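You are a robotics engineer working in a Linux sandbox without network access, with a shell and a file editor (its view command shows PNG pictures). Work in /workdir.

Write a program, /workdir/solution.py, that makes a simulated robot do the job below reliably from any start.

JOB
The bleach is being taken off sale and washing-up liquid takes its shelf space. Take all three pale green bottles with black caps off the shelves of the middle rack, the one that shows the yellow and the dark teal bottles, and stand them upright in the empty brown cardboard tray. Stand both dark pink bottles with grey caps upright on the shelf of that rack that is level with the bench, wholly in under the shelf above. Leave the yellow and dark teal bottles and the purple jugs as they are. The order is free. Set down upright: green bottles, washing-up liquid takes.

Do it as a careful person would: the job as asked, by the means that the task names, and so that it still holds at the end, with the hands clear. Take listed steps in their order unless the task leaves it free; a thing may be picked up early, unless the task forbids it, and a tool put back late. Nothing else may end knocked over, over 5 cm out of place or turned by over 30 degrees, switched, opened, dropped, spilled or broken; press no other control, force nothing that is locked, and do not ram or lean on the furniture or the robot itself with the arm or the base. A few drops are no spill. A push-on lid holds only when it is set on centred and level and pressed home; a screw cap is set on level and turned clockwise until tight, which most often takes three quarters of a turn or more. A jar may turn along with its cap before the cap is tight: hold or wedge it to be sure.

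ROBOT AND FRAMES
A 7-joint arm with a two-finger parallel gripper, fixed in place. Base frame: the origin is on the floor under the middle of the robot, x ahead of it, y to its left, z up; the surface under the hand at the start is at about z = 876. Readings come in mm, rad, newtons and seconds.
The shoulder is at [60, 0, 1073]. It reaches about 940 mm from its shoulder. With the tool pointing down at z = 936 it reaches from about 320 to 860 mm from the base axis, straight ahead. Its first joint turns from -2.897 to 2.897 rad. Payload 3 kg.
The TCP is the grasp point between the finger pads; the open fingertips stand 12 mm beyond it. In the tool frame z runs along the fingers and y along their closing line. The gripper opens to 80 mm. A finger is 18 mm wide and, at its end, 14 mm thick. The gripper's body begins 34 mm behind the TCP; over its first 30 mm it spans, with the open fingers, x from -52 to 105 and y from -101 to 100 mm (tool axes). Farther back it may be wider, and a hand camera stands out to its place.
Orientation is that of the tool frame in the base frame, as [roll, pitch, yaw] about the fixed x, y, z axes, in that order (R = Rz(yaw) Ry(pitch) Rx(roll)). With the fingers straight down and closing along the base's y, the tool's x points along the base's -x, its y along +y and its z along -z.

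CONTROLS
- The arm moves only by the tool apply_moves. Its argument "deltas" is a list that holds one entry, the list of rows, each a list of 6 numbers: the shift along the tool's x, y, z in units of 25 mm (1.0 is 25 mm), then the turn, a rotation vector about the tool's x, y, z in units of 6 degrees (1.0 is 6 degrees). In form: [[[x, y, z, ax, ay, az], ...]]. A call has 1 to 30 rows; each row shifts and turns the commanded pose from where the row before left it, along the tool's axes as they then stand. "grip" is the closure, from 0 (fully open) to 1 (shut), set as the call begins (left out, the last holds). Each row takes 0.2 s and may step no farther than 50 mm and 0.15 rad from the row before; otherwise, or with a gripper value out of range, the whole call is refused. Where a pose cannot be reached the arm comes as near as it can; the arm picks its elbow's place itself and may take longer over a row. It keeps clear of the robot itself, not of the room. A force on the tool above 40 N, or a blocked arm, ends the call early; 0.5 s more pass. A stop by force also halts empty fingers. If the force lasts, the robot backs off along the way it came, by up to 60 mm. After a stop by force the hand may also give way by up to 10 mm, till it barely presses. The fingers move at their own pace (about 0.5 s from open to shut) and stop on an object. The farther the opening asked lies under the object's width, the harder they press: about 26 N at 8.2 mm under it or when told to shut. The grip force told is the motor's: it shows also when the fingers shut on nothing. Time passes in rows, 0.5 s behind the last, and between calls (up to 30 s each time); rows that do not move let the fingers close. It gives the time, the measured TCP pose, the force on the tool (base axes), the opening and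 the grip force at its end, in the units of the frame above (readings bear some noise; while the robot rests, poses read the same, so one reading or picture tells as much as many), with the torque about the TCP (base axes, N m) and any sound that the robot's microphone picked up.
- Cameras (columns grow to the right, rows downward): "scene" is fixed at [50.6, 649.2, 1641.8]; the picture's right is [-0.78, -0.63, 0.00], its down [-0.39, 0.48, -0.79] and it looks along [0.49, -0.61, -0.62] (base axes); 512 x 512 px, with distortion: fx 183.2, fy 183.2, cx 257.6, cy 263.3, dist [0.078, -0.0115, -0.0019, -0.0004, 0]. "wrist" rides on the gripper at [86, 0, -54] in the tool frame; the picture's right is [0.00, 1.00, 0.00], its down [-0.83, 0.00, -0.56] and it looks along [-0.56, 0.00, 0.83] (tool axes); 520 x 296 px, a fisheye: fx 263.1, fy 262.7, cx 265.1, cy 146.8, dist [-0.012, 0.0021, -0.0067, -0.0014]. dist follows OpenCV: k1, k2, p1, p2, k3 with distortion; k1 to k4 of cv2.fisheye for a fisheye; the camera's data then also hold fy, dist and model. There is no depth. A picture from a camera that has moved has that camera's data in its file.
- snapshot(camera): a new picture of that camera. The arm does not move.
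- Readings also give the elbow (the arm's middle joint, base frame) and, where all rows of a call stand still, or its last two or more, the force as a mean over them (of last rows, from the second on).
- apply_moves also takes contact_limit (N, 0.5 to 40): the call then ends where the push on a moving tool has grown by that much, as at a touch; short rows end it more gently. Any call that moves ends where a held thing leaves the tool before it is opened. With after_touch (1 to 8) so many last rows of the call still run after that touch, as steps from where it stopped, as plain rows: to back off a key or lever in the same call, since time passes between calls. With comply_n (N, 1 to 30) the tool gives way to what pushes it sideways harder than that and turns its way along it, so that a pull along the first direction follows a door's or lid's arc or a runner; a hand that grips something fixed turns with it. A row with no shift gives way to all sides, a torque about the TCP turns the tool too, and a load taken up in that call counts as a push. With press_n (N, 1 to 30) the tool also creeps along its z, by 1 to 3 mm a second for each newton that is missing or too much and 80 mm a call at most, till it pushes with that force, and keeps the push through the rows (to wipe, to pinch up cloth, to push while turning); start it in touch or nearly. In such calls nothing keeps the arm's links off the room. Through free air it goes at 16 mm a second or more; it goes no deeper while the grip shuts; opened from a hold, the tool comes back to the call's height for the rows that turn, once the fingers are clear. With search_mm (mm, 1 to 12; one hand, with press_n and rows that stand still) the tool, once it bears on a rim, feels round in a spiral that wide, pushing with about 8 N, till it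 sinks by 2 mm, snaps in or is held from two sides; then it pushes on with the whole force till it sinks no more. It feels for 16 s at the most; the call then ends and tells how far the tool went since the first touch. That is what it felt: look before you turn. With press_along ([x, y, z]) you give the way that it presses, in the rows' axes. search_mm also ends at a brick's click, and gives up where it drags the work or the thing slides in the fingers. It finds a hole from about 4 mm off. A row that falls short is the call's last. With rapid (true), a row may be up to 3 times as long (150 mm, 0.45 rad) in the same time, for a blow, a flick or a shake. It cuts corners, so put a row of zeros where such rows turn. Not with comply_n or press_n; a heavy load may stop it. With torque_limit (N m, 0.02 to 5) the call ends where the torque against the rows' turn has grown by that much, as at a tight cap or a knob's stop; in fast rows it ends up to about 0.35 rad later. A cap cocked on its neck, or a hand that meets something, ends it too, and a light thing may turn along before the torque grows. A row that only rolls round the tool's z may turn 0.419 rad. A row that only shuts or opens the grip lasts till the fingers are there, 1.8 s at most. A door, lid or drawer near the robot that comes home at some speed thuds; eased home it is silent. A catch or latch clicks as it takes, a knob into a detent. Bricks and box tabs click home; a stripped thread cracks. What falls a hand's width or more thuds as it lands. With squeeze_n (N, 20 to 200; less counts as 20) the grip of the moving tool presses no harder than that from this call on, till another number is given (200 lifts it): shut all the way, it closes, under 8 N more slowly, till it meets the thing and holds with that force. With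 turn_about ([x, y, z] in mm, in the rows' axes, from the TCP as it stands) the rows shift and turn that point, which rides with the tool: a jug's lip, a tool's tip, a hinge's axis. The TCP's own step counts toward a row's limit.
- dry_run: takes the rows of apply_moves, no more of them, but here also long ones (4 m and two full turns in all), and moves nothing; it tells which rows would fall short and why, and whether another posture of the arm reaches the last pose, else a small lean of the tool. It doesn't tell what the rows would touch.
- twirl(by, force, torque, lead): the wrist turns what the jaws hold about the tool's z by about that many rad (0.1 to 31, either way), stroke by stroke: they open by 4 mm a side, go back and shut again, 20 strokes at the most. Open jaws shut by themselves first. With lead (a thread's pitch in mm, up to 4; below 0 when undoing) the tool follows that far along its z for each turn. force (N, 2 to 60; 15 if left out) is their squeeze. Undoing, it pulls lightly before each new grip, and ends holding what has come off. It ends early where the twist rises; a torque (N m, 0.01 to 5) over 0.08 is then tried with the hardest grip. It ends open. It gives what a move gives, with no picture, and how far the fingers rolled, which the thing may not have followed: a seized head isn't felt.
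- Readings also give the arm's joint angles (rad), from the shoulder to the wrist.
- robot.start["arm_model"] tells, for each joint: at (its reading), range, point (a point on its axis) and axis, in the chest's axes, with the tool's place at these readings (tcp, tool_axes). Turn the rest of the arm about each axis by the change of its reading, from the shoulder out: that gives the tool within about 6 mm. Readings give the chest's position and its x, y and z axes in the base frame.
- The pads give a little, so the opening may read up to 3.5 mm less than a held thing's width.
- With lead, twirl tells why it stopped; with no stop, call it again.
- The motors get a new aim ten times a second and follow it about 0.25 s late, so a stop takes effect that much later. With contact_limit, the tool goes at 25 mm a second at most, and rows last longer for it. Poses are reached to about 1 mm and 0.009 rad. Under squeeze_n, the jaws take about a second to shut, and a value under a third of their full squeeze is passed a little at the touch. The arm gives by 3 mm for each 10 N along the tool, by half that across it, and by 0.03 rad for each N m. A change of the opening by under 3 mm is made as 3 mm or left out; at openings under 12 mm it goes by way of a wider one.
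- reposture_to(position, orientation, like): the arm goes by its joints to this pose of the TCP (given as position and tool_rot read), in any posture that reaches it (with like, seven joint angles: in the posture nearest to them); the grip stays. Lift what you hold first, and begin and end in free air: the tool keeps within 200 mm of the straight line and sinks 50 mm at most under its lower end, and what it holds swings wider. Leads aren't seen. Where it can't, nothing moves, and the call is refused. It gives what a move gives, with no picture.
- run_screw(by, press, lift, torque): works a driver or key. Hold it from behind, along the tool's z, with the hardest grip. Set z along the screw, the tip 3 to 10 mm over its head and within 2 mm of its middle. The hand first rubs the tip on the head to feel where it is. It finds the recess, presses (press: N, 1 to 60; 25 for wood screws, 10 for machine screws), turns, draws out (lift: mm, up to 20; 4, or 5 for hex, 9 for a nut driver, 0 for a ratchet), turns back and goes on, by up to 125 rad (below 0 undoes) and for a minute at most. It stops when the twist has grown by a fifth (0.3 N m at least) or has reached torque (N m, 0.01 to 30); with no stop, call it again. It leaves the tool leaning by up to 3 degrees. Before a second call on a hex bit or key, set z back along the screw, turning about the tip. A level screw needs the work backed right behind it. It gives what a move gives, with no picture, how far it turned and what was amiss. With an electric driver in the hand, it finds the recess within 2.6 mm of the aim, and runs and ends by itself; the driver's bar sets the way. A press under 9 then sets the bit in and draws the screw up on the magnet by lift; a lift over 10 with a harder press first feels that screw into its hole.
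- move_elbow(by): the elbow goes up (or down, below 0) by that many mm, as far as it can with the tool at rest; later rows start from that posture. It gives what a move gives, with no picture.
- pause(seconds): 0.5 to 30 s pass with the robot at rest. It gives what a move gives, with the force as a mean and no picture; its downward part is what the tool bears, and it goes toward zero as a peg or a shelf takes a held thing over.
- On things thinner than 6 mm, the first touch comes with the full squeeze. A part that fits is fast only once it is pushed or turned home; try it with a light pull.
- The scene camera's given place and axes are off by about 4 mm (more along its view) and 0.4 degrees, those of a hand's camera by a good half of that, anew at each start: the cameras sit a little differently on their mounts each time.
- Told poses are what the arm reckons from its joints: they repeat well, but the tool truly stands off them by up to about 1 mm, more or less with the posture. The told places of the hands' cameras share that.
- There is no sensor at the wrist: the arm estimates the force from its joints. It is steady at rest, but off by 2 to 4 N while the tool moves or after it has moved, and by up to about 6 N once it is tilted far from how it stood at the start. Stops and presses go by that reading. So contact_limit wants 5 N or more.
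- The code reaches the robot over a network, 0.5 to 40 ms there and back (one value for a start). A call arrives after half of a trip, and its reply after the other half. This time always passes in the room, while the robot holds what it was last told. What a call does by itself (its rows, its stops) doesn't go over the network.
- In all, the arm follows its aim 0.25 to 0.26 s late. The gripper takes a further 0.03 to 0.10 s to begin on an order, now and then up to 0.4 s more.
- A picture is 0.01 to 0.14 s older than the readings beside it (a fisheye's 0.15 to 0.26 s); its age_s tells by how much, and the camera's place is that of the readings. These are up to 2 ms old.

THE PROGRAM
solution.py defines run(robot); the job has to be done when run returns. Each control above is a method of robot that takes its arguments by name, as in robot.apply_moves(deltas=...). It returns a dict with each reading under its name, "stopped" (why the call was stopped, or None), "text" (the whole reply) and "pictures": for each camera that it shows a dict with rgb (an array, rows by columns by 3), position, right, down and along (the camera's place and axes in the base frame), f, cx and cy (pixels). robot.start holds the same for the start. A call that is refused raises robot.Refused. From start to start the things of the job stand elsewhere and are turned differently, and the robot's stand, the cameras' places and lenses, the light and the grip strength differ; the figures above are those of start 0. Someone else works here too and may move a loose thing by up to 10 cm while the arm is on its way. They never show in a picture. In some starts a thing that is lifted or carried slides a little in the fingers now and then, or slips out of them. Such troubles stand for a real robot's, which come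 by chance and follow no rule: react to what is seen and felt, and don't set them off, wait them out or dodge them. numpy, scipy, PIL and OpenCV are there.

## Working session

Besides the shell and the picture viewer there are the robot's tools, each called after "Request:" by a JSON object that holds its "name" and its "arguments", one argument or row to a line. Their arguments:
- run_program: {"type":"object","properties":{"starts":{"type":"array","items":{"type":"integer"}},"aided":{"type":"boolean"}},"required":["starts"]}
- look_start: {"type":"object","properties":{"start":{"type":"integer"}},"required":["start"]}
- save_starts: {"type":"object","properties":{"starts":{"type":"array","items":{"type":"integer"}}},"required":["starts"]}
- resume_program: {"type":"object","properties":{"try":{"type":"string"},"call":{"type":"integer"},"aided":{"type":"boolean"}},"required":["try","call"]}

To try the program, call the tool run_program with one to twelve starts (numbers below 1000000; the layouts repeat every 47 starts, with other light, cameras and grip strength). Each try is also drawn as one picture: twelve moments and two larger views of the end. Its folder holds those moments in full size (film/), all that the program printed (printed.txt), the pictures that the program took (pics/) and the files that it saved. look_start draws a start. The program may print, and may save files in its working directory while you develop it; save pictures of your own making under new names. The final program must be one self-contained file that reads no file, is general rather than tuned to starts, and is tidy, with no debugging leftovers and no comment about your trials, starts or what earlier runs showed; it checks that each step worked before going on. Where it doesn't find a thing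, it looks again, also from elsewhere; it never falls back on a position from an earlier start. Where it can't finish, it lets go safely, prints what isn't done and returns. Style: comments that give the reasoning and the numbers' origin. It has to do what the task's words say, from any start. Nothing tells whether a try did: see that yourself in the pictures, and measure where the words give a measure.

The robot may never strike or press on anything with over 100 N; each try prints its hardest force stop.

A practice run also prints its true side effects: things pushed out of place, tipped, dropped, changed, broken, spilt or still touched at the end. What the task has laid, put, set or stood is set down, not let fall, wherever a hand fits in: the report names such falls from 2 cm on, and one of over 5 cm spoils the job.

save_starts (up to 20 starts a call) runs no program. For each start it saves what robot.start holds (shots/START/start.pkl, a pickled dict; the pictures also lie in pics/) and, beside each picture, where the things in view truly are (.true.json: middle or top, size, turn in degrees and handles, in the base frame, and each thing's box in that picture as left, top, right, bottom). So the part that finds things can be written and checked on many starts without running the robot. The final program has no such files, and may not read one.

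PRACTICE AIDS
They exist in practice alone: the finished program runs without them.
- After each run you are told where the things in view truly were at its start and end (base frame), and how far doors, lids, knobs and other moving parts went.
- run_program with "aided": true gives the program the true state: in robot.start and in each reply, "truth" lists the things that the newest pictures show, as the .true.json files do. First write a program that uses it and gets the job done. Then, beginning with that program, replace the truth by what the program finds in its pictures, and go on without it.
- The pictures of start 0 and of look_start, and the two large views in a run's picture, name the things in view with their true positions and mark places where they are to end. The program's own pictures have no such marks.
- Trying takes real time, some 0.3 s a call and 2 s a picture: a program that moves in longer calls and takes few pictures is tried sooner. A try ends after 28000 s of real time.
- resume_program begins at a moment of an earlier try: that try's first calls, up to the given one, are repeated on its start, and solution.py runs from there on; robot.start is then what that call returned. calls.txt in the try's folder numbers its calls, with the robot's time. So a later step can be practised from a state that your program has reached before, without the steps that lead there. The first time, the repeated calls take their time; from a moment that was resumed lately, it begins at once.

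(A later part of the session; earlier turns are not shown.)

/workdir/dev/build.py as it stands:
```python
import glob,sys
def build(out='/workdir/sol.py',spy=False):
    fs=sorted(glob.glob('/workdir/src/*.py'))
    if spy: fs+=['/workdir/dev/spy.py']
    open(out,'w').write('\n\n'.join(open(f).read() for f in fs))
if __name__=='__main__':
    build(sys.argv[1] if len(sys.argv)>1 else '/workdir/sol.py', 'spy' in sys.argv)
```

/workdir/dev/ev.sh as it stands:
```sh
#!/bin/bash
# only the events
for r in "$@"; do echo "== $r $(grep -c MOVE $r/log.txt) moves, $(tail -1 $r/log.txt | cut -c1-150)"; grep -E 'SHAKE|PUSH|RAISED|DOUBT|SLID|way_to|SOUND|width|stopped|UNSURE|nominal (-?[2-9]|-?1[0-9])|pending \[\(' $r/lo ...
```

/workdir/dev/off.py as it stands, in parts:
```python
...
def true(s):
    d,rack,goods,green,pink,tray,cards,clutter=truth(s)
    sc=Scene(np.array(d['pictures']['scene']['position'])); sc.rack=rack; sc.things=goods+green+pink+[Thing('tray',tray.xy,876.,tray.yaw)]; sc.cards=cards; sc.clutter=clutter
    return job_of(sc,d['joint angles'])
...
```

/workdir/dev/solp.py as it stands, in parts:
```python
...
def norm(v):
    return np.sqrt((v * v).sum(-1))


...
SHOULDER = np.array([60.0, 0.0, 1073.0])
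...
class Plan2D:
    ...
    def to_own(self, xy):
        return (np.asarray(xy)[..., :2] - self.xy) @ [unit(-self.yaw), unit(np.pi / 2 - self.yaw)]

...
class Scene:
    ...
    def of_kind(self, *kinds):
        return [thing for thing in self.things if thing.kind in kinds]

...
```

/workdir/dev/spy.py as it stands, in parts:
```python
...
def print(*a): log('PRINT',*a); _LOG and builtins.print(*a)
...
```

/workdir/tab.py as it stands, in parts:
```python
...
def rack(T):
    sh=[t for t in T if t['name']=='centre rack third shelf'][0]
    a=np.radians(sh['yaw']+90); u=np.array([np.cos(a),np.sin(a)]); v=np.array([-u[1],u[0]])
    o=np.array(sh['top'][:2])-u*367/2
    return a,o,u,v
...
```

```bash
cd /workdir && dev/ev.sh runs/030_*
```

```text
== runs/030_start54 6 moves,  743.6 PRINT Done: all five bottles are seen in their places.
  98.9 SHAKE green [ 84. -40.] believed [141. -51.] blind till 130
 217.9 SHAKE seen from [ 82. -31.] 1105.3
 219.0 DOUBT wrist 39  tcp [ 82. -31.] 1105.4 about [141. -51.] now [('green', [81.0, -41.0], 'err 1.5')]
 219.0 RAISED reach Trouble something seems to have been moved at [ 82. -31.] 1105.4 F [-3.3  0.7  5.2]
 574.4 RAISED follow Strayed the arm cannot keep to its path at [-252. -149.] 1189.7 F [-3.6 -2.3 -0.1]
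 574.4 way_to 1 [85. 50.] cpu 2.8
== runs/030_start56 6 moves,  650.5 PRINT Done: all five bottles are seen in their places.
  90.4 SHAKE green [85. 76.] believed [158.  28.] blind till 130
 139.2 stopped stopped in row 9: the held thing left the tool; the commanded pose is now the measured one F [-1.4 -2.   1.3] z 1096.3
 139.2    width 0.0 F [-1.4 -2.   1.3] at [  90. -305.] 1096.3
 139.2    SLID [ 18.  -9. -22.] tilt 0 w 0.0 at [  90. -305.] 1096.3
 139.2 RAISED follow Slipped a bottle slipped out of the fingers at [  90. -305.] 1096.3 F [-1.4 -2.   1.3]
 141.5 DOUBT wrist 28  tcp [  89. -305.] 1096.3 about [  90. -305.] now [('green', [105.0, -313.0], 'err 2.5')]
== runs/030_start61 5 moves,  674.3 PRINT Done: all five bottles are seen in their places.
  92.1 SHAKE tray [-183.  122.] believed [-260.   83.] blind till 200
 151.3 SHAKE seen from [-164.  -13.] 1181.9
 151.3 DOUBT scene 28 held tcp [-164.  -13.] 1181.9 about [-260.   83.] now [('tray', [-182.0, 120.0], 'err 4.7')]
 151.3 way_to 0 None cpu 0.0
 151.3 way_to 6 [-127.   27.] cpu 0.4
 164.3    put green [-127.   28.] tcp above nominal -0.7 UNSURE
 643.2 RAISED follow Strayed the arm cannot keep to its path at [-130.  337.] 1186.9 F [-0.3  0.1  1.3]
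== runs/030_start63 6 moves,  694.6 PRINT Done: all five bottles are seen in their places.
 113.3 SHAKE green [ 128. -105.] believed [ 102. -188.] blind till 200
 288.7 SHAKE seen from [ 36. -95.] 1409.9
 289.7 DOUBT wrist 50  tcp [ 36. -95.] 1410.0 about [ 102. -188.] now [('green', [131.0, -108.0], 'err 2.4')]
 294.8 RAISED reach Trouble something seems to have been moved at [-231.  102.] 1078.3 F [-0.1  0.   3.9]
== runs/030_start73 5 moves,  589.4 PRINT Done: all five bottles are seen in their places.
 104.0 SHAKE tray [-258. -103.] believed [-287. -176.] blind till 300
 151.8 SHAKE seen from [  98. -320.] 1089.0
 151.8 DOUBT scene 27 held tcp [  98. -320.] 1089.0 about [-287. -176.] now [('tray', [-258.0, -102.0], 'err 2.3')]
 151.8 way_to 0 None cpu 0.0
 151.8 way_to 6 [-211.  -95.] cpu 0.8
 178.5    put green [-211.  -96.] tcp above nominal 0.5 UNSURE
== runs/030_start78 5 moves,  745.1 PRINT Done: all five bottles are seen in their places.
  83.5 SHAKE pink [-217. -259.] believed [-245. -191.] blind till 130
 298.6 RAISED follow Strayed the arm cannot keep to its path at [-126. -235.] 1324.4 F [ 1.1 -2.  -5.6]
 298.6 way_to 1 [-265.   53.] cpu 0.9
 361.1 DOUBT wrist 47  tcp [-264.   53.] 1079.3 about [-264.   53.] now []
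```

```bash
cd /workdir/dev && cat > t48.py <<'E'
from off import *
for s in [i for i in range(37) if i!=22]:
    j=true(s); sc=j.scene
    print(s,'shoulder',sc.rack.to_own(SHOULDER).round(),'yaw %.0f'%np.degrees(sc.rack.yaw),*[(sc.rack.to_own(t.xy).round().tolist(),int(norm(t.xy-SHOULDER[:2]))) for t in sc.of_kind('green') if t.z<1000])
E
OMP_NUM_THREADS=1 python3 t48.py
```

```text
0 shoulder [-607. -215.] yaw 0 ([239.0, -437.0], 874) ([225.0, -144.0], 835)
1 shoulder [-575.   93.] yaw 45 ([171.0, -471.0], 934) ([265.0, 13.0], 843)
2 shoulder [-625. -356.] yaw 45 ([240.0, -472.0], 873) ([243.0, -71.0], 913)
3 shoulder [-626.  -57.] yaw 45 ([78.0, -335.0], 756) ([157.0, -37.0], 783)
4 shoulder [-525. -172.] yaw -45 ([267.0, -228.0], 794) ([320.0, -14.0], 859)
5 shoulder [-625. -157.] yaw 45 ([145.0, -443.0], 821) ([221.0, 71.0], 875)
6 shoulder [-607.  -15.] yaw 0 ([201.0, -220.0], 833) ([222.0, -12.0], 829)
7 shoulder [-658.  -64.] yaw 0 ([179.0, -350.0], 884) ([82.0, -40.0], 740)
8 shoulder [-557. -165.] yaw 0 ([209.0, -487.0], 830) ([253.0, -106.0], 812)
9 shoulder [-607.  -15.] yaw 0 ([130.0, -320.0], 797) ([85.0, 76.0], 697)
10 shoulder [-557. -265.] yaw 0 ([255.0, -210.0], 813) ([111.0, 10.0], 722)
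11 shoulder [-558. -264.] yaw 0 ([217.0, -350.0], 779) ([205.0, -43.0], 794)
12 shoulder [-508. -215.] yaw 0 ([225.0, -254.0], 734) ([278.0, -60.0], 801)
13 shoulder [-576.   93.] yaw 45 ([133.0, -443.0], 888) ([305.0, 67.0], 880)
14 shoulder [-625.  -57.] yaw 45 ([80.0, -333.0], 757) ([127.0, -45.0], 751)
15 shoulder [-626.  -57.] yaw 45 ([232.0, -164.0], 864) ([203.0, 8.0], 831)
16 shoulder [-525. -272.] yaw -45 ([318.0, -456.0], 862) ([199.0, 27.0], 784)
17 shoulder [-658.  -15.] yaw 0 ([180.0, -179.0], 853) ([182.0, 183.0], 863)
18 shoulder [-625.  -57.] yaw 45 ([58.0, -427.0], 777) ([195.0, 15.0], 822)
19 shoulder [-625. -107.] yaw 45 ([189.0, -180.0], 817) ([178.0, -21.0], 807)
20 shoulder [-575. -207.] yaw 45 ([128.0, -431.0], 737) ([277.0, -133.0], 855)
21 shoulder [-508. -415.] yaw 0 ([198.0, -341.0], 709) ([213.0, 66.0], 866)
23 shoulder [-508. -215.] yaw 0 ([319.0, -310.0], 832) ([190.0, 138.0], 782)
24 shoulder [-525. -272.] yaw -45 ([146.0, -385.0], 680) ([306.0, -50.0], 860)
25 shoulder [-625. -107.] yaw 45 ([135.0, -330.0], 792) ([143.0, -11.0], 773)
26 shoulder [-625. -107.] yaw 45 ([96.0, -320.0], 751) ([53.0, -25.0], 683)
27 shoulder [-675.  -57.] yaw 45 ([303.0, -412.0], 1040) ([148.0, 23.0], 827)
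28 shoulder [-625.  -57.] yaw 45 ([328.0, -427.0], 1022) ([235.0, 88.0], 871)
29 shoulder [-657.   36.] yaw 0 ([57.0, -456.0], 867) ([126.0, 81.0], 784)
30 shoulder [-525. -172.] yaw -45 ([238.0, -469.0], 819) ([190.0, -214.0], 716)
31 shoulder [-525. -172.] yaw -45 ([143.0, -434.0], 717) ([239.0, 48.0], 795)
32 shoulder [-508. -215.] yaw 0 ([134.0, -432.0], 677) ([123.0, 46.0], 682)
33 shoulder [-626.  -57.] yaw 45 ([214.0, -417.0], 913) ([279.0, 30.0], 909)
34 shoulder [-525. -172.] yaw -45 ([233.0, -364.0], 782) ([171.0, -42.0], 708)
35 shoulder [-508. -214.] yaw 0 ([250.0, -365.0], 772) ([230.0, -77.0], 750)
36 shoulder [-576. -222.] yaw -45 ([298.0, -279.0], 875) ([202.0, -161.0], 780)
```

```bash
cd /workdir && python3 dev/build.py solution.py spy && grep -c SHAKE solution.py
```

```text
0
```

Request:
{"name": "run_program", "arguments": {
  "starts": [95,97,98,99,104,105,107,109,112,113,114,115],
  "aided": true
}}

```text
start 95: the program ran to its end; ended at 849 s after 523 calls; force stops 0; side effects: none; picture: runs/031_start95/film.png
truly, at the start (base frame, mm): bleach bottle middle [986.0, 129.0, 976.0], turned -111.0 degrees; tray top [383.0, 215.0, 880.0], turned -44.0 degrees; bleach bottle middle [710.0, 537.0, 976.0], turned 66.0 degrees; bleach bottle middle [595.0, 371.0, 1350.0], turned 64.0 degrees; washing-up liquid bottle middle [685.0, -70.0, 982.0], turned 11.0 degrees; centre rack third shelf top [668.0, 476.0, 876.0], turned -45.0 degrees; washing-up liquid bottle middle [71.0, 329.0, 982.0], turned -132.0 degrees; price card middle [379.0, 493.0, 1583.0], turned -45.0 degrees; toilet cleaner cap middle [387.0, 563.0, 1444.0], turned -48.0 degrees; toilet cleaner bottle middle [401.0, 548.0, 1343.0], turned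 -48.0 degrees; washing-up liquid cap middle [71.0, 329.0, 1084.0], turned -132.0 degrees; bathroom cleaner cap middle [505.0, 458.0, 1475.0], turned -43.0 degrees; toilet cleaner cap middle [301.0, 662.0, 1444.0], turned -49.0 degrees; bathroom cleaner bottle middle [505.0, 458.0, 1363.0], turned -43.0 degrees; toilet cleaner bottle middle [315.0, 647.0, 1343.0], turned -49.0 degrees; price card middle [267.0, 605.0, 1214.0], turned -45.0 degrees
truly, at the end (base frame, mm): bleach bottle middle [416.0, 248.0, 980.0], turned 34.0 degrees; tray top [383.0, 215.0, 880.0], turned -45.0 degrees; bleach bottle middle [421.0, 114.0, 980.0], turned -167.0 degrees; bleach bottle middle [279.0, 252.0, 980.0], turned 115.0 degrees; washing-up liquid bottle middle [807.0, 192.0, 982.0], turned 22.0 degrees; centre rack third shelf top [668.0, 476.0, 876.0], turned -45.0 degrees; washing-up liquid bottle middle [576.0, 417.0, 983.0], turned 52.0 degrees; price card middle [755.0, 116.0, 1583.0], turned -45.0 degrees; floor cleaner cap middle [817.0, 141.0, 1489.0], turned -53.0 degrees; floor cleaner jug middle [821.0, 137.0, 1371.0], turned -53.0 degrees; lavender washing powder box middle [815.0, 108.0, 1713.0], turned -45.0 degrees; lemon washing powder box middle [701.0, 220.0, 1713.0], turned -44.0 degrees; price card middle [828.0, 44.0, 1215.0], turned -45.0 degrees; lemon washing powder box middle [593.0, 330.0, 1713.0], turned -45.0 degrees; floor cleaner cap middle [965.0, 286.0, 1489.0], turned -49.0 degrees; floor cleaner jug middle [969.0, 282.0, 1371.0], turned -49.0 degrees
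truly, parts that move: spray bottle trigger turns from 0 (shut) to 20 (open) degrees: -0 at the start, -0 to -0 on the way, -0 at the end
Looking again: a bottle slipped out of the fingers.
Looking again: something seems to have been moved.
Done: all five bottles are seen in their places.

start 97: the program ran to its end; ended at 546 s after 343 calls; force stops 0; side effects: none; picture: runs/031_start97/film.png
truly, at the start (base frame, mm): bleach bottle middle [754.0, 301.0, 976.0], turned 97.0 degrees; tray top [322.0, 402.0, 880.0], turned 169.0 degrees; bleach bottle middle [599.0, 568.0, 976.0], turned -103.0 degrees; bleach bottle middle [591.0, 514.0, 1350.0], turned -26.0 degrees; washing-up liquid bottle middle [601.0, -157.0, 982.0], turned 71.0 degrees; washing-up liquid bottle middle [54.0, 484.0, 982.0], turned -122.0 degrees; price card middle [685.0, 258.0, 1583.0], turned -45.0 degrees
truly, at the end (base frame, mm): bleach bottle middle [406.0, 338.0, 980.0], turned 108.0 degrees; tray top [322.0, 402.0, 880.0], turned 169.0 degrees; bleach bottle middle [326.0, 445.0, 980.0], turned -6.0 degrees; bleach bottle middle [220.0, 375.0, 980.0], turned 42.0 degrees; washing-up liquid bottle middle [738.0, 328.0, 982.0], turned 37.0 degrees; centre rack third shelf top [597.0, 618.0, 876.0], turned -45.0 degrees; washing-up liquid bottle middle [490.0, 577.0, 983.0], turned 125.0 degrees; price card middle [685.0, 258.0, 1583.0], turned -45.0 degrees; floor cleaner cap middle [747.0, 283.0, 1489.0], turned -53.0 degrees; floor cleaner jug middle [750.0, 279.0, 1371.0], turned -53.0 degrees; lavender washing powder box middle [744.0, 250.0, 1713.0], turned -45.0 degrees; lemon washing powder box middle [630.0, 362.0, 1713.0], turned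 -44.0 degrees; price card middle [757.0, 185.0, 1215.0], turned -45.0 degrees; lemon washing powder box middle [522.0, 472.0, 1713.0], turned -45.0 degrees; floor cleaner jug middle [898.0, 424.0, 1371.0], turned -49.0 degrees; floor cleaner cap middle [756.0, 582.0, 1489.0], turned -49.0 degrees
truly, parts that move: spray bottle trigger turns from 0 (shut) to 20 (open) degrees: -0 at the start, -0 to -0 on the way, -0 at the end
Done: all five bottles are seen in their places.

start 98: the program ran to its end; ended at 684 s after 400 calls; force stops 0; side effects: none; picture: runs/031_start98/film.png
truly, at the start (base frame, mm): bleach bottle middle [581.0, -600.0, 976.0], turned 84.0 degrees; tray top [399.0, -139.0, 880.0], turned -49.0 degrees; bleach bottle middle [769.0, -486.0, 976.0], turned -144.0 degrees; bleach bottle middle [694.0, -343.0, 1350.0], turned -134.0 degrees; washing-up liquid bottle middle [178.0, -465.0, 982.0], turned -145.0 degrees; centre rack third shelf top [688.0, -385.0, 876.0], turned -135.0 degrees; washing-up liquid bottle middle [562.0, 185.0, 982.0], turned -57.0 degrees; price card middle [705.0, -96.0, 1583.0], turned -135.0 degrees; bathroom cleaner cap middle [670.0, -222.0, 1475.0], turned -133.0 degrees; bathroom cleaner bottle middle [670.0, -222.0, 1363.0], turned -133.0 degrees
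truly, at the end (base frame, mm): bleach bottle middle [495.0, -178.0, 980.0], turned 57.0 degrees; tray top [399.0, -139.0, 880.0], turned -49.0 degrees; bleach bottle middle [364.0, -172.0, 980.0], turned 132.0 degrees; bleach bottle middle [426.0, -240.0, 980.0], turned -108.0 degrees; washing-up liquid bottle middle [403.0, -523.0, 982.0], turned -123.0 degrees; centre rack third shelf top [688.0, -385.0, 876.0], turned -135.0 degrees; washing-up liquid bottle middle [597.0, -328.0, 982.0], turned -35.0 degrees; price card middle [328.0, -473.0, 1583.0], turned -135.0 degrees; floor cleaner cap middle [354.0, -534.0, 1489.0], turned -143.0 degrees; floor cleaner jug middle [349.0, -538.0, 1371.0], turned -143.0 degrees; lavender washing powder box middle [320.0, -532.0, 1713.0], turned -135.0 degrees; lemon washing powder box middle [432.0, -418.0, 1713.0], turned -134.0 degrees; price card middle [256.0, -545.0, 1215.0], turned -135.0 degrees; lemon washing powder box middle [542.0, -310.0, 1713.0], turned -135.0 degrees; floor cleaner cap middle [499.0, -682.0, 1489.0], turned -139.0 degrees; floor cleaner jug middle [494.0, -686.0, 1371.0], turned -139.0 degrees
truly, parts that move: spray bottle trigger turns from 0 (shut) to 20 (open) degrees: -0 at the start, -0 to -0 on the way, -0 at the end
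Done: all five bottles are seen in their places.

start 99: the program ran to its end; ended at 666 s after 399 calls; force stops 0; side effects: none; picture: runs/031_start99/film.png
truly, at the start (base frame, mm): bleach bottle middle [807.0, 342.0, 976.0], turned -106.0 degrees; tray top [206.0, 413.0, 880.0], turned 132.0 degrees; bleach bottle middle [497.0, 759.0, 976.0], turned 72.0 degrees; bleach bottle middle [522.0, 597.0, 1350.0], turned 34.0 degrees; washing-up liquid bottle middle [347.0, 134.0, 982.0], turned 11.0 degrees; centre rack third shelf top [526.0, 688.0, 876.0], turned -45.0 degrees; washing-up liquid bottle middle [143.0, 711.0, 982.0], turned -39.0 degrees; washing-up liquid cap middle [347.0, 134.0, 1084.0], turned 11.0 degrees; price card middle [614.0, 329.0, 1583.0], turned -45.0 degrees; floor cleaner cap middle [676.0, 354.0, 1489.0], turned -53.0 degrees; floor cleaner jug middle [679.0, 349.0, 1371.0], turned -53.0 degrees
truly, at the end (base frame, mm): bleach bottle middle [183.0, 378.0, 980.0], turned 80.0 degrees; bleach bottle middle [178.0, 510.0, 980.0], turned 178.0 degrees; bleach bottle middle [242.0, 439.0, 980.0], turned 122.0 degrees; washing-up liquid bottle middle [453.0, 612.0, 982.0], turned -43.0 degrees; centre rack third shelf top [526.0, 688.0, 876.0], turned -45.0 degrees; washing-up liquid bottle middle [666.0, 399.0, 982.0], turned -115.0 degrees; price card middle [614.0, 329.0, 1583.0], turned -45.0 degrees; floor cleaner cap middle [676.0, 354.0, 1489.0], turned -53.0 degrees; floor cleaner jug middle [679.0, 349.0, 1371.0], turned -53.0 degrees; lavender washing powder box middle [674.0, 321.0, 1713.0], turned -45.0 degrees; lemon washing powder box middle [559.0, 432.0, 1713.0], turned -44.0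 degrees; price card middle [687.0, 256.0, 1215.0], turned -45.0 degrees; lemon washing powder box middle [452.0, 543.0, 1713.0], turned -45.0 degrees; floor cleaner cap middle [824.0, 499.0, 1489.0], turned -49.0 degrees; floor cleaner jug middle [827.0, 495.0, 1371.0], turned -49.0 degrees; floor cleaner cap middle [686.0, 652.0, 1489.0], turned -49.0 degrees
truly, parts that move: spray bottle trigger turns from 0 (shut) to 20 (open) degrees: -0 at the start, -0 to -0 on the way, -0 at the end
Done: all five bottles are seen in their places.

start 104: the program ran to its end; ended at 555 s after 339 calls; force stops 0; side effects: none; picture: runs/031_start104/film.png
truly, at the start (base frame, mm): bleach bottle middle [872.0, 55.0, 976.0], turned -75.0 degrees; tray top [430.0, 376.0, 880.0], turned 169.0 degrees; bleach bottle middle [728.0, 275.0, 976.0], turned -88.0 degrees; bleach bottle middle [795.0, 45.0, 1350.0], turned 21.0 degrees; washing-up liquid bottle middle [453.0, -165.0, 982.0], turned -149.0 degrees; washing-up liquid bottle middle [503.0, 618.0, 982.0], turned 81.0 degrees
truly, at the end (base frame, mm): bleach bottle middle [441.0, 427.0, 980.0], turned -75.0 degrees; bleach bottle middle [532.0, 400.0, 980.0], turned -69.0 degrees; bleach bottle middle [343.0, 443.0, 980.0], turned -25.0 degrees; washing-up liquid bottle middle [700.0, -35.0, 982.0], turned -159.0 degrees; centre rack third shelf top [809.0, 264.0, 876.0], turned -90.0 degrees; washing-up liquid bottle middle [701.0, 315.0, 983.0], turned -22.0 degrees; price card middle [616.0, -52.0, 1583.0], turned -90.0 degrees; floor cleaner cap middle [678.0, -78.0, 1489.0], turned -98.0 degrees; floor cleaner jug middle [677.0, -84.0, 1371.0], turned -98.0 degrees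; lavender washing powder box middle [653.0, -100.0, 1713.0], turned -91.0 degrees; lemon washing powder box middle [651.0, 60.0, 1713.0], turned -89.0 degrees; price card middle [616.0, -155.0, 1215.0], turned -90.0 degrees; lemon washing powder box middle [653.0, 214.0, 1713.0], turned -90.0 degrees; floor cleaner cap middle [885.0, -80.0, 1489.0], turned -94.0 degrees; floor cleaner jug middle [885.0, -86.0, 1371.0], turned -94.0 degrees; floor cleaner cap middle [896.0, 126.0, 1489.0], turned -94.0 degrees
truly, parts that move: spray bottle trigger turns from 0 (shut) to 20 (open) degrees: -0 at the start, -0 to -0 on the way, -0 at the end
Done: all five bottles are seen in their places.

start 105: the program ran to its end; ended at 582 s after 358 calls; force stops 0; side effects: none; picture: runs/031_start105/film.png
truly, at the start (base frame, mm): bleach bottle middle [835.0, -86.0, 976.0], turned 26.0 degrees; tray top [479.0, 325.0, 880.0], turned 58.0 degrees; bleach bottle middle [823.0, 221.0, 976.0], turned 147.0 degrees; bleach bottle middle [656.0, 175.0, 1350.0], turned -3.0 degrees; washing-up liquid bottle middle [431.0, 62.0, 982.0], turned 171.0 degrees; centre rack third shelf top [808.0, 265.0, 876.0], turned -90.0 degrees; washing-up liquid bottle middle [254.0, 607.0, 982.0], turned -28.0 degrees; bleach cap middle [656.0, 175.0, 1446.0], turned -3.0 degrees
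truly, at the end (base frame, mm): bleach bottle middle [576.0, 380.0, 980.0], turned 101.0 degrees; tray top [479.0, 325.0, 880.0], turned 58.0 degrees; bleach bottle middle [468.0, 219.0, 980.0], turned 104.0 degrees; bleach bottle middle [489.0, 432.0, 980.0], turned 7.0 degrees; washing-up liquid bottle middle [699.0, 212.0, 982.0], turned 68.0 degrees; centre rack third shelf top [808.0, 265.0, 876.0], turned -90.0 degrees; washing-up liquid bottle middle [698.0, -35.0, 982.0], turned -172.0 degrees; price card middle [616.0, -52.0, 1583.0], turned -90.0 degrees; floor cleaner cap middle [678.0, -78.0, 1489.0], turned -98.0 degrees; floor cleaner jug middle [677.0, -83.0, 1371.0], turned -98.0 degrees; lavender washing powder box middle [653.0, -100.0, 1713.0], turned -90.0 degrees; lemon washing powder box middle [651.0, 60.0, 1713.0], turned -89.0 degrees; price card middle [616.0, -155.0, 1215.0], turned -90.0 degrees; lemon washing powder box middle [653.0, 214.0, 1713.0], turned -90.0 degrees; floor cleaner cap middle [885.0, -80.0, 1489.0], turned -94.0 degrees; floor cleaner jug middle [885.0, -85.0, 1371.0], turned -94.0 degrees
truly, parts that move: spray bottle trigger turns from 0 (shut) to 20 (open) degrees: -0 at the start, -0 to -0 on the way, -0 at the end
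Done: all five bottles are seen in their places.

start 107: the program ran to its end; ended at 617 s after 382 calls; force stops 0; side effects: none; picture: runs/031_start107/film.png
truly, at the start (base frame, mm): bleach bottle middle [940.0, 122.0, 976.0], turned 82.0 degrees; tray top [368.0, 184.0, 880.0], turned 138.0 degrees; bleach bottle middle [701.0, 604.0, 976.0], turned -44.0 degrees; bleach bottle middle [760.0, 299.0, 1350.0], turned 37.0 degrees; washing-up liquid bottle middle [758.0, -304.0, 982.0], turned -145.0 degrees; centre rack third shelf top [668.0, 476.0, 876.0], turned -45.0 degrees; washing-up liquid bottle middle [124.0, 251.0, 982.0], turned 167.0 degrees; price card middle [379.0, 493.0, 1583.0], turned -45.0 degrees; toilet cleaner cap middle [387.0, 563.0, 1444.0], turned -48.0 degrees; bathroom cleaner cap middle [505.0, 458.0, 1475.0], turned -43.0 degrees; toilet cleaner bottle middle [401.0, 548.0, 1343.0], turned -48.0 degrees; bathroom cleaner bottle middle [505.0, 458.0, 1363.0], turned -43.0 degrees; washing-up liquid cap middle [124.0, 251.0, 1084.0], turned 167.0 degrees; toilet cleaner cap middle [301.0, 662.0, 1444.0], turned -49.0 degrees; toilet cleaner bottle middle [315.0, 647.0, 1343.0], turned -49.0 degrees; lavender washing powder box middle [376.0, 547.0, 1713.0], turned -44.0 degrees
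truly, at the end (base frame, mm): bleach bottle middle [258.0, 216.0, 980.0], turned -51.0 degrees; tray top [368.0, 184.0, 880.0], turned 138.0 degrees; bleach bottle middle [325.0, 284.0, 980.0], turned 41.0 degrees; bleach bottle middle [400.0, 214.0, 980.0], turned 110.0 degrees; washing-up liquid bottle middle [805.0, 189.0, 982.0], turned -137.0 degrees; centre rack third shelf top [668.0, 476.0, 876.0], turned -45.0 degrees; washing-up liquid bottle middle [541.0, 453.0, 983.0], turned -9.0 degrees; price card middle [755.0, 116.0, 1583.0], turned -45.0 degrees; floor cleaner cap middle [817.0, 141.0, 1489.0], turned -53.0 degrees; floor cleaner jug middle [821.0, 137.0, 1371.0], turned -53.0 degrees; lavender washing powder box middle [815.0, 108.0, 1713.0], turned -45.0 degrees; lemon washing powder box middle [701.0, 220.0, 1713.0], turned -44.0 degrees; price card middle [828.0, 44.0, 1215.0], turned -45.0 degrees; lemon washing powder box middle [593.0, 330.0, 1713.0], turned -45.0 degrees; floor cleaner cap middle [965.0, 286.0, 1489.0], turned -49.0 degrees; floor cleaner jug middle [969.0, 282.0, 1371.0], turned -49.0 degrees
truly, parts that move: spray bottle trigger turns from 0 (shut) to 20 (open) degrees: -0 at the start, -0 to -0 on the way, -0 at the end
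Done: all five bottles are seen in their places.

start 109: the program ran to its end; ended at 629 s after 347 calls; force stops 0; side effects: none; picture: runs/031_start109/film.png
truly, at the start (base frame, mm): bleach bottle middle [742.0, 531.0, 976.0], turned 161.0 degrees; tray top [432.0, 135.0, 880.0], turned 130.0 degrees; bleach bottle middle [600.0, 632.0, 976.0], turned 72.0 degrees; bleach bottle middle [621.0, 402.0, 1350.0], turned 54.0 degrees; washing-up liquid bottle middle [759.0, 50.0, 982.0], turned -33.0 degrees; centre rack third shelf top [597.0, 618.0, 876.0], turned -45.0 degrees; washing-up liquid bottle middle [47.0, 525.0, 982.0], turned 137.0 degrees
truly, at the end (base frame, mm): bleach bottle middle [456.0, 31.0, 980.0], turned -36.0 degrees; tray top [432.0, 135.0, 880.0], turned 130.0 degrees; bleach bottle middle [332.0, 179.0, 980.0], turned -74.0 degrees; bleach bottle middle [466.0, 166.0, 980.0], turned 94.0 degrees; washing-up liquid bottle middle [522.0, 545.0, 983.0], turned 33.0 degrees; centre rack third shelf top [597.0, 618.0, 876.0], turned -45.0 degrees; washing-up liquid bottle middle [735.0, 328.0, 982.0], turned 59.0 degrees; price card middle [685.0, 258.0, 1583.0], turned -45.0 degrees; floor cleaner cap middle [747.0, 283.0, 1489.0], turned -53.0 degrees; floor cleaner jug middle [750.0, 279.0, 1371.0], turned -53.0 degrees; lavender washing powder box middle [744.0, 250.0, 1713.0], turned -45.0 degrees; lemon washing powder box middle [630.0, 362.0, 1713.0], turned -44.0 degrees; price card middle [757.0, 185.0, 1215.0], turned -45.0 degrees; lemon washing powder box middle [522.0, 472.0, 1713.0], turned -45.0 degrees; floor cleaner jug middle [898.0, 424.0, 1371.0], turned -49.0 degrees; bleach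 cap middle [466.0, 166.0, 1076.0], turned 94.0 degrees
truly, parts that move: spray bottle trigger turns from 0 (shut) to 20 (open) degrees: -0 at the start, -0 to -0 on the way, -0 at the end
Done: all five bottles are seen in their places.

start 112: the program ran to its end; ended at 659 s after 387 calls; force stops 0; side effects: none; picture: runs/031_start112/film.png
truly, at the start (base frame, mm): bleach bottle middle [805.0, 221.0, 976.0], turned -34.0 degrees; tray top [317.0, 358.0, 880.0], turned 143.0 degrees; bleach bottle middle [589.0, 630.0, 976.0], turned -55.0 degrees; bleach bottle middle [611.0, 516.0, 1350.0], turned -94.0 degrees; washing-up liquid bottle middle [735.0, 105.0, 982.0], turned 149.0 degrees; centre rack third shelf top [597.0, 618.0, 876.0], turned -45.0 degrees; washing-up liquid bottle middle [143.0, 511.0, 982.0], turned -3.0 degrees; bathroom cleaner cap middle [434.0, 599.0, 1475.0], turned -43.0 degrees; price card middle [308.0, 635.0, 1583.0], turned -45.0 degrees; bathroom cleaner bottle middle [434.0, 599.0, 1363.0], turned -43.0 degrees; lemon washing powder box middle [522.0, 472.0, 1713.0], turned -45.0 degrees
truly, at the end (base frame, mm): bleach bottle middle [341.0, 399.0, 980.0], turned 77.0 degrees; tray top [317.0, 358.0, 880.0], turned 143.0 degrees; bleach bottle middle [268.0, 456.0, 980.0], turned 10.0 degrees; bleach bottle middle [419.0, 343.0, 980.0], turned -58.0 degrees; washing-up liquid bottle middle [491.0, 580.0, 982.0], turned 149.0 degrees; centre rack third shelf top [597.0, 618.0, 876.0], turned -45.0 degrees; washing-up liquid bottle middle [731.0, 326.0, 983.0], turned 129.0 degrees; price card middle [685.0, 258.0, 1583.0], turned -45.0 degrees; floor cleaner cap middle [747.0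, 283.0, 1489.0], turned -53.0 degrees; floor cleaner jug middle [750.0, 279.0, 1371.0], turned -53.0 degrees; lavender washing powder box middle [744.0, 250.0, 1713.0], turned -45.0 degrees; lemon washing powder box middle [630.0, 362.0, 1713.0], turned -44.0 degrees; price card middle [757.0, 185.0, 1215.0], turned -45.0 degrees; lemon washing powder box middle [522.0, 472.0, 1713.0], turned -45.0 degrees; floor cleaner cap middle [894.0, 428.0, 1489.0], turned -49.0 degrees; floor cleaner jug middle [898.0, 424.0, 1371.0], turned -49.0 degrees
truly, parts that move: spray bottle trigger turns from 0 (shut) to 20 (open) degrees: -0 at the start, -0 to -0 on the way, -0 at the end
Done: all five bottles are seen in their places.

start 113: the program ran to its end; ended at 1039 s after 583 calls; force stops 0; side effects: none; picture: runs/031_start113/film.png
truly, at the start (base frame, mm): bleach bottle middle [686.0, 524.0, 976.0], turned -169.0 degrees; tray top [213.0, 437.0, 880.0], turned 59.0 degrees; bleach bottle middle [566.0, 629.0, 976.0], turned -129.0 degrees; bleach bottle middle [667.0, 441.0, 1350.0], turned 114.0 degrees; washing-up liquid bottle middle [564.0, 137.0, 982.0], turned 115.0 degrees; washing-up liquid bottle middle [121.0, 625.0, 982.0], turned -171.0 degrees; price card middle [649.0, 293.0, 1583.0], turned -45.0 degrees; washing-up liquid cap middle [564.0, 137.0, 1084.0], turned 115.0 degrees
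truly, at the end (base frame, mm): bleach bottle middle [305.0, 489.0, 980.0], turned -23.0 degrees; tray top [213.0, 437.0, 880.0], turned 59.0 degrees; bleach bottle middle [228.0, 533.0, 980.0], turned -38.0 degrees; bleach bottle middle [255.0, 406.0, 980.0], turned -105.0 degrees; washing-up liquid bottle middle [700.0, 366.0, 982.0], turned 98.0 degrees; centre rack third shelf top [561.0, 653.0, 876.0], turned -45.0 degrees; washing-up liquid bottle middle [487.0, 580.0, 983.0], turned 171.0 degrees; price card middle [649.0, 293.0, 1583.0], turned -45.0 degrees; floor cleaner cap middle [711.0, 318.0, 1489.0], turned -53.0 degrees; floor cleaner jug middle [715.0, 314.0, 1371.0], turned -53.0 degrees; lavender washing powder box middle [709.0, 285.0, 1713.0], turned -45.0 degrees; lemon washing powder box middle [595.0, 397.0, 1713.0], turned -44.0 degrees; price card middle [722.0, 221.0, 1215.0], turned -45.0 degrees; lemon washing powder box middle [487.0, 507.0, 1713.0], turned -45.0 degrees; floor cleaner cap middle [859.0, 463.0, 1489.0], turned -49.0 degrees; floor cleaner jug middle [863.0, 459.0, 1371.0], turned -49.0 degrees
truly, parts that move: spray bottle trigger turns from 0 (shut) to 20 (open) degrees: -0 at the start, -0 to -0 on the way, -0 at the end
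Looking again: something seems to have been moved.
Done: all five bottles are seen in their places.

start 114: the program ran to its end; ended at 822 s after 467 calls; force stops 0; side effects: card was pushed out of place; card was dropped, not set down; picture: runs/031_start114/film.png
truly, at the start (base frame, mm): bleach bottle middle [715.0, 339.0, 976.0], turned 27.0 degrees; tray top [129.0, 389.0, 880.0], turned -40.0 degrees; bleach bottle middle [610.0, 655.0, 976.0], turned 63.0 degrees; bleach bottle middle [391.0, 581.0, 1350.0], turned 50.0 degrees; washing-up liquid bottle middle [518.0, -75.0, 982.0], turned 49.0 degrees; centre rack third shelf top [455.0, 688.0, 876.0], turned -45.0 degrees; washing-up liquid bottle middle [37.0, 637.0, 982.0], turned -123.0 degrees; bleach cap middle [391.0, 581.0, 1446.0], turned 50.0 degrees; bathroom cleaner cap middle [293.0, 670.0, 1475.0], turned -43.0 degrees; bathroom cleaner bottle middle [293.0, 670.0, 1363.0], turned -43.0 degrees; price card middle [543.0, 328.0, 1583.0], turned -45.0 degrees; lemon washing powder box middle [381.0, 542.0, 1713.0], turned -45.0 degrees; price card middle [166.0, 705.0, 1583.0], turned -45.0 degrees; lemon washing powder box middle [489.0, 432.0, 1713.0], turned -44.0 degrees; lemon washing powder box middle [271.0, 650.0, 1713.0], turned -45.0 degrees
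truly, at the end (base frame, mm): bleach bottle middle [234.0, 367.0, 980.0], turned -44.0 degrees; tray top [129.0, 389.0, 880.0], turned -40.0 degrees; bleach bottle middle [159.0, 425.0, 980.0], turned 101.0 degrees; bleach bottle middle [73.0, 472.0, 980.0], turned 43.0 degrees; washing-up liquid bottle middle [631.0, 363.0, 982.0], turned -4.0 degrees; centre rack third shelf top [455.0, 688.0, 876.0], turned -45.0 degrees; washing-up liquid bottle middle [349.0, 650.0, 982.0], turned 172.0 degrees; price card middle [543.0, 328.0, 1583.0], turned -45.0 degrees; floor cleaner cap middle [605.0, 354.0, 1489.0], turned -53.0 degrees; floor cleaner jug middle [609.0, 349.0, 1371.0], turned -53.0 degrees; lavender washing powder box middle [603.0, 320.0, 1713.0], turned -45.0 degrees; lemon washing powder box middle [489.0, 432.0, 1713.0], turned -44.0 degrees; lemon washing powder box middle [381.0, 542.0, 1713.0], turned -45.0 degrees; floor cleaner cap middle [753.0, 499.0, 1489.0], turned -49.0 degrees; floor cleaner jug middle [757.0, 494.0, 1371.0], turned -49.0 degrees; floor cleaner cap middle [615.0, 652.0, 1489.0], turned -49.0 degrees
truly, parts that move: spray bottle trigger turns from 0 (shut) to 20 (open) degrees: -0 at the start, -0 to -0 on the way, -0 at the end
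Done: all five bottles are seen in their places.

start 115: the program ran to its end; ended at 552 s after 354 calls; force stops 0; side effects: none; picture: runs/031_start115/film.png
truly, at the start (base frame, mm): bleach bottle middle [766.0, 74.0, 976.0], turned -54.0 degrees; tray top [325.0, 435.0, 880.0], turned 61.0 degrees; bleach bottle middle [781.0, 481.0, 976.0], turned 37.0 degrees; bleach bottle middle [820.0, 393.0, 1350.0], turned -100.0 degrees; washing-up liquid bottle middle [463.0, 58.0, 982.0], turned -61.0 degrees; centre rack third shelf top [759.0, 415.0, 876.0], turned -90.0 degrees; washing-up liquid bottle middle [288.0, 868.0, 982.0], turned 62.0 degrees; floor cleaner cap middle [628.0, 72.0, 1489.0], turned -98.0 degrees; floor cleaner jug middle [627.0, 67.0, 1371.0], turned -98.0 degrees; price card middle [566.0, -5.0, 1215.0], turned -90.0 degrees; washing-up liquid cap middle [463.0, 58.0, 1084.0], turned -61.0 degrees
truly, at the end (base frame, mm): bleach bottle middle [281.0, 456.0, 980.0], turned -120.0 degrees; bleach bottle middle [411.0, 499.0, 980.0], turned -24.0 degrees; bleach bottle middle [330.0, 542.0, 980.0], turned -163.0 degrees; washing-up liquid bottle middle [747.0, 43.0, 982.0], turned 5.0 degrees; centre rack third shelf top [759.0, 415.0, 876.0], turned -90.0 degrees; washing-up liquid bottle middle [648.0, 414.0, 982.0], turned -27.0 degrees; price card middle [566.0, 98.0, 1583.0], turned -90.0 degrees; floor cleaner cap middle [628.0, 72.0, 1489.0], turned -98.0 degrees; floor cleaner jug middle [627.0, 67.0, 1371.0], turned -98.0 degrees; lavender washing powder box middle [603.0, 50.0, 1713.0], turned -90.0 degrees; lemon washing powder box middle [601.0, 210.0, 1713.0], turned -89.0 degrees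; price card middle [566.0, -5.0, 1215.0], turned -90.0 degrees; lemon washing powder box middle [603.0, 364.0, 1713.0], turned -90.0 degrees; floor cleaner cap middle [835.0, 70.0, 1489.0], turned -94.0 degrees; floor cleaner jug middle [835.0, 65.0, 1371.0], turned -94.0 degrees; floor cleaner cap middle [846.0, 276.0, 1489.0], turned -94.0 degrees
truly, parts that move: spray bottle trigger turns from 0 (shut) to 20 (open) degrees: -0 at the start, -0 to -0 on the way, -0 at the end
Done: all five bottles are seen in their places.
```

```bash
cd /workdir; dev/ev.sh runs/031_*; cut -c1-260 runs/031_start114/log.txt
```

```text
== runs/031_start104 5 moves,  555.3 PRINT Done: all five bottles are seen in their places.
== runs/031_start105 5 moves,  581.6 PRINT Done: all five bottles are seen in their places.
 217.0    SLID [-1.  1. -5.] tilt 1 w 29.3 at [-70.  98.] 1324.8
 229.7    put green [-126.  165.] tcp above nominal 4.7 
== runs/031_start107 7 moves,  617.3 PRINT Done: all five bottles are seen in their places.
 323.4 RAISED follow Strayed the arm cannot keep to its path at [  62. -137.] 1465.4 F [-2.2  1.3  3.5]
 334.4 RAISED follow Strayed the arm cannot keep to its path at [  64. -153.] 1475.8 F [-1.5  1.4  2.4]
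== runs/031_start109 5 moves,  629.2 PRINT Done: all five bottles are seen in their places.
 591.4 RAISED follow Strayed the arm cannot keep to its path at [-136.  348.] 1191.5 F [ 1.5  0.6 -0.8]
 603.4 RAISED follow Strayed the arm cannot keep to its path at [-139.  340.] 1446.1 F [2.2 0.8 0.1]
== runs/031_start112 6 moves,  658.9 PRINT Done: all five bottles are seen in their places.
 340.1    width 28.1 F [ 0.5  2.1 -0.4] at [122. -83.] 1462.7
 340.1    SLID [  2.   3. -15.] tilt 1 w 28.1 at [122. -83.] 1462.7
 340.1 RAISED carry Strayed a bottle slid in the fingers at [122. -83.] 1462.7 F [ 0.5  2.1 -0.4]
 341.4    put green [122. -84.] tcp above nominal 14.7 
== runs/031_start113 5 moves, 1038.8 PRINT Done: all five bottles are seen in their places.
 104.3 PUSH [ 190. -181.] stroke [ 185. -245.] [ 201. -152.] yaw 64.0 len 247 cpu 12.1
 151.7 DOUBT wrist 24  tcp [ 255. -267.] 985.4 about [ 190. -181.] now []
 161.5 RAISED reach Trouble something seems to have been moved at [ -68. -263.] 1261.7 F [-4.  -0.2 -1.1]
 251.8 PUSH [ 190. -183.] stroke [ 185. -247.] [ 201. -153.] yaw 64.0 len 147 cpu 11.9
 411.0 RAISED follow Strayed the arm cannot keep to its path at [-137.  314.] 1224.4 F [-0.9 -0.5  0.6]
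== runs/031_start114 5 moves,  821.8 PRINT Done: all five bottles are seen in their places.
  93.5 RAISED follow Strayed the elbow could not be swung (it found no way there; nothing moved) at [-418. -205.] 1752.3 F [-1.9 -2.6  0.9]
 231.7 RAISED follow Strayed the arm cannot keep to its path at [ -80. -231.] 1434.8 F [-1.4 -0.5 -2.9]
 231.7 way_to 1 [-195.  -75.] cpu 0.7
 457.7 DOUBT scene 60 held tcp [-276. -115.] 1179.6 about [-251.   17.] now [('tray', [-268.0, 14.0], 'err 17.9')]
 457.7 way_to 0 None cpu 0.0
 457.7 way_to 4 [-231.  115.] cpu 0.5
 483.4    put green [-231.  115.] tcp above nominal -0.3 UNSURE
== runs/031_start115 5 moves,  552.0 PRINT Done: all five bottles are seen in their places.
== runs/031_start95 7 moves,  849.4 PRINT Done: all five bottles are seen in their places.
 358.0 stopped stopped in row 24: the held thing left the tool; the commanded pose is now the measured one F [-0.6  2.   2.7] z 1473.9
 358.0    width 0.0 F [-0.6  2.   2.7] at [ 22. -39.] 1473.9
 358.0    SLID [ 10.   3. -27.] tilt 0 w 0.0 at [ 22. -39.] 1473.9
 358.0 RAISED follow Slipped a bottle slipped out of the fingers at [ 22. -39.] 1473.9 F [-0.6  2.   2.7]
 509.8 DOUBT wrist 87  tcp [-173. -317.] 1133.4 about [-185. -396.] now [('pink', [-170.0, -406.0], 'err 14.7')]
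 515.5 RAISED reach Trouble something seems to have been moved at [-245.  115.] 1079.0 F [ 1.  -3.6  3. ]
== runs/031_start97 5 moves,  545.6 PRINT Done: all five bottles are seen in their places.
== runs/031_start98 5 moves,  684.2 PRINT Done: all five bottles are seen in their places.
 178.3 DOUBT wrist 31  tcp [-192.  -77.] 1078.5 about [-191.  -78.] now []
 435.6 RAISED follow Strayed the arm cannot keep to its path at [ -68. -158.] 1463.9 F [ 0.   0.2 -4.8]
 435.6 way_to 1 [-94. -84.] cpu 0.5
== runs/031_start99 5 moves,  666.4 PRINT Done: all five bottles are seen in their places.
 327.4 RAISED follow Strayed the arm cannot keep to its path at [-122. -472.] 1366.6 F [ 1.2 -1.8 -5.7]
 327.4 way_to 1 [-276.   32.] cpu 0.7
 427.8    SLID [-1. -6. -3.] tilt 0 w 37.5 at [-182.   27.] 1080.0
  43.6 stock 8 pics up to 8 cpu 3.3 robot [-616. -169.] yaw 44.6 goods 0 cards [(-477, -367, 1250), (323, 437, 1250), (203, 281, 1613)] clutter [(-82.0, -225.0, 55)]  
  93.5 RAISED follow Strayed the elbow could not be swung (it found no way there; nothing moved) at [-418. -205.] 1752.3 F [-1.9 -2.6  0.9]
 110.8 stock 15 pics up to 15 cpu 15.3 robot [-616. -168.] yaw 44.7 goods 14 cards [(-477, -367, 1250), (323, 433, 1250), (-373, -263, 1613), (163, 277, 1613)] clutter [(-82.0, -225.0, 50)]  
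 110.8      pink [-144.  256.] err 3.7; pink [-305. -584.] err 4.6; green [ 130. -434.] err 4.4; green [ 275. -133.] err 3.6; green [ 71. -31.]U err 1.5; tray [-251.   17.] err 1.3;
 127.5 MOVE green [ 130. -434.] 876.0 -> [-195.  -75.] up [-0.98, -0.0, -0.17] len 173 156 cpu 59.9
 231.7 RAISED follow Strayed the arm cannot keep to its path at [ -80. -231.] 1434.8 F [-1.4 -0.5 -2.9]
 231.7 way_to 1 [-195.  -75.] cpu 0.7
 271.5    put green [-194.  -75.] tcp above nominal 0.2 
 276.0 MOVE green [ 275. -133.] 876.0 -> [-204.   21.] up [-1.0, 0.0, -0.07] len 102 136 cpu 11.3
 388.6    put green [-205.   21.] tcp above nominal -0.2 
 393.1 MOVE green [ 71. -31.] 1250.0 -> [-288.  -85.] up [-0.87, 0.0, -0.48] len 138 85 cpu 2.1
 457.7 DOUBT scene 60 held tcp [-276. -115.] 1179.6 about [-251.   17.] now [('tray', [-268.0, 14.0], 'err 17.9')]
 457.7 way_to 0 None cpu 0.0
 457.7 way_to 4 [-231.  115.] cpu 0.5
 483.4    put green [-231.  115.] tcp above nominal -0.3 UNSURE
 528.8 stock 4 pics up to 68 cpu 1.6 robot [-620. -165.] yaw 44.8 goods 0 cards [] clutter [(-82.0, -225.0, 50)]  
 586.2 stock 11 pics up to 75 cpu 10.7 robot [-618. -164.] yaw 45.0 goods 14 cards [(319, 433, 1250), (-349, -263, 1613), (171, 269, 1613)] clutter [(-82.0, -225.0, 50)]  
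 586.2      pink [-307. -582.] err 3.3; pink [-144.  257.] err 4.0; green [-190.  -71.] err 3.0; green [-201.   26.] err 4.1; green [-230.  125.] err 7.1; tray [-254.   16.] err 4.9;
 598.3 MOVE pink [-144.  257.] 876.0 -> [85. 50.] up [-0.93, -0.0, -0.37] len 87 41 cpu 2.8
 656.3    put pink [85. 49.] tcp above nominal 0.4 
 660.7 MOVE pink [-307. -582.] 876.0 -> [  85. -350.] up [-0.93, -0.0, -0.37] len 114 81 cpu 3.0
 723.8    put pink [  84. -351.] tcp above nominal -0.2 
 728.3 no move; pending [] cpu 0.0
 757.8 stock 4 pics up to 110 cpu 1.6 robot [-620. -166.] yaw 44.9 goods 0 cards [] clutter [(-82.0, -225.0, 50)]  
 809.6 stock 11 pics up to 117 cpu 11.2 robot [-617. -165.] yaw 44.9 goods 14 cards [(319, 433, 1250), (-349, -263, 1613), (171, 269, 1613)] clutter [(-82.0, -225.0, 50)]  
 809.6      pink [85. 46.] err 5.1; pink [  82. -355.] err 4.3; green [-190.  -72.] err 2.6; green [-202.   24.] err 2.5; green [-229.  122.] err 5.2; tray [-254.   17.] err 4.2;
 821.8 no move; pending [] cpu 0.0
 821.8 PRINT Done: all five bottles are seen in their places.
```

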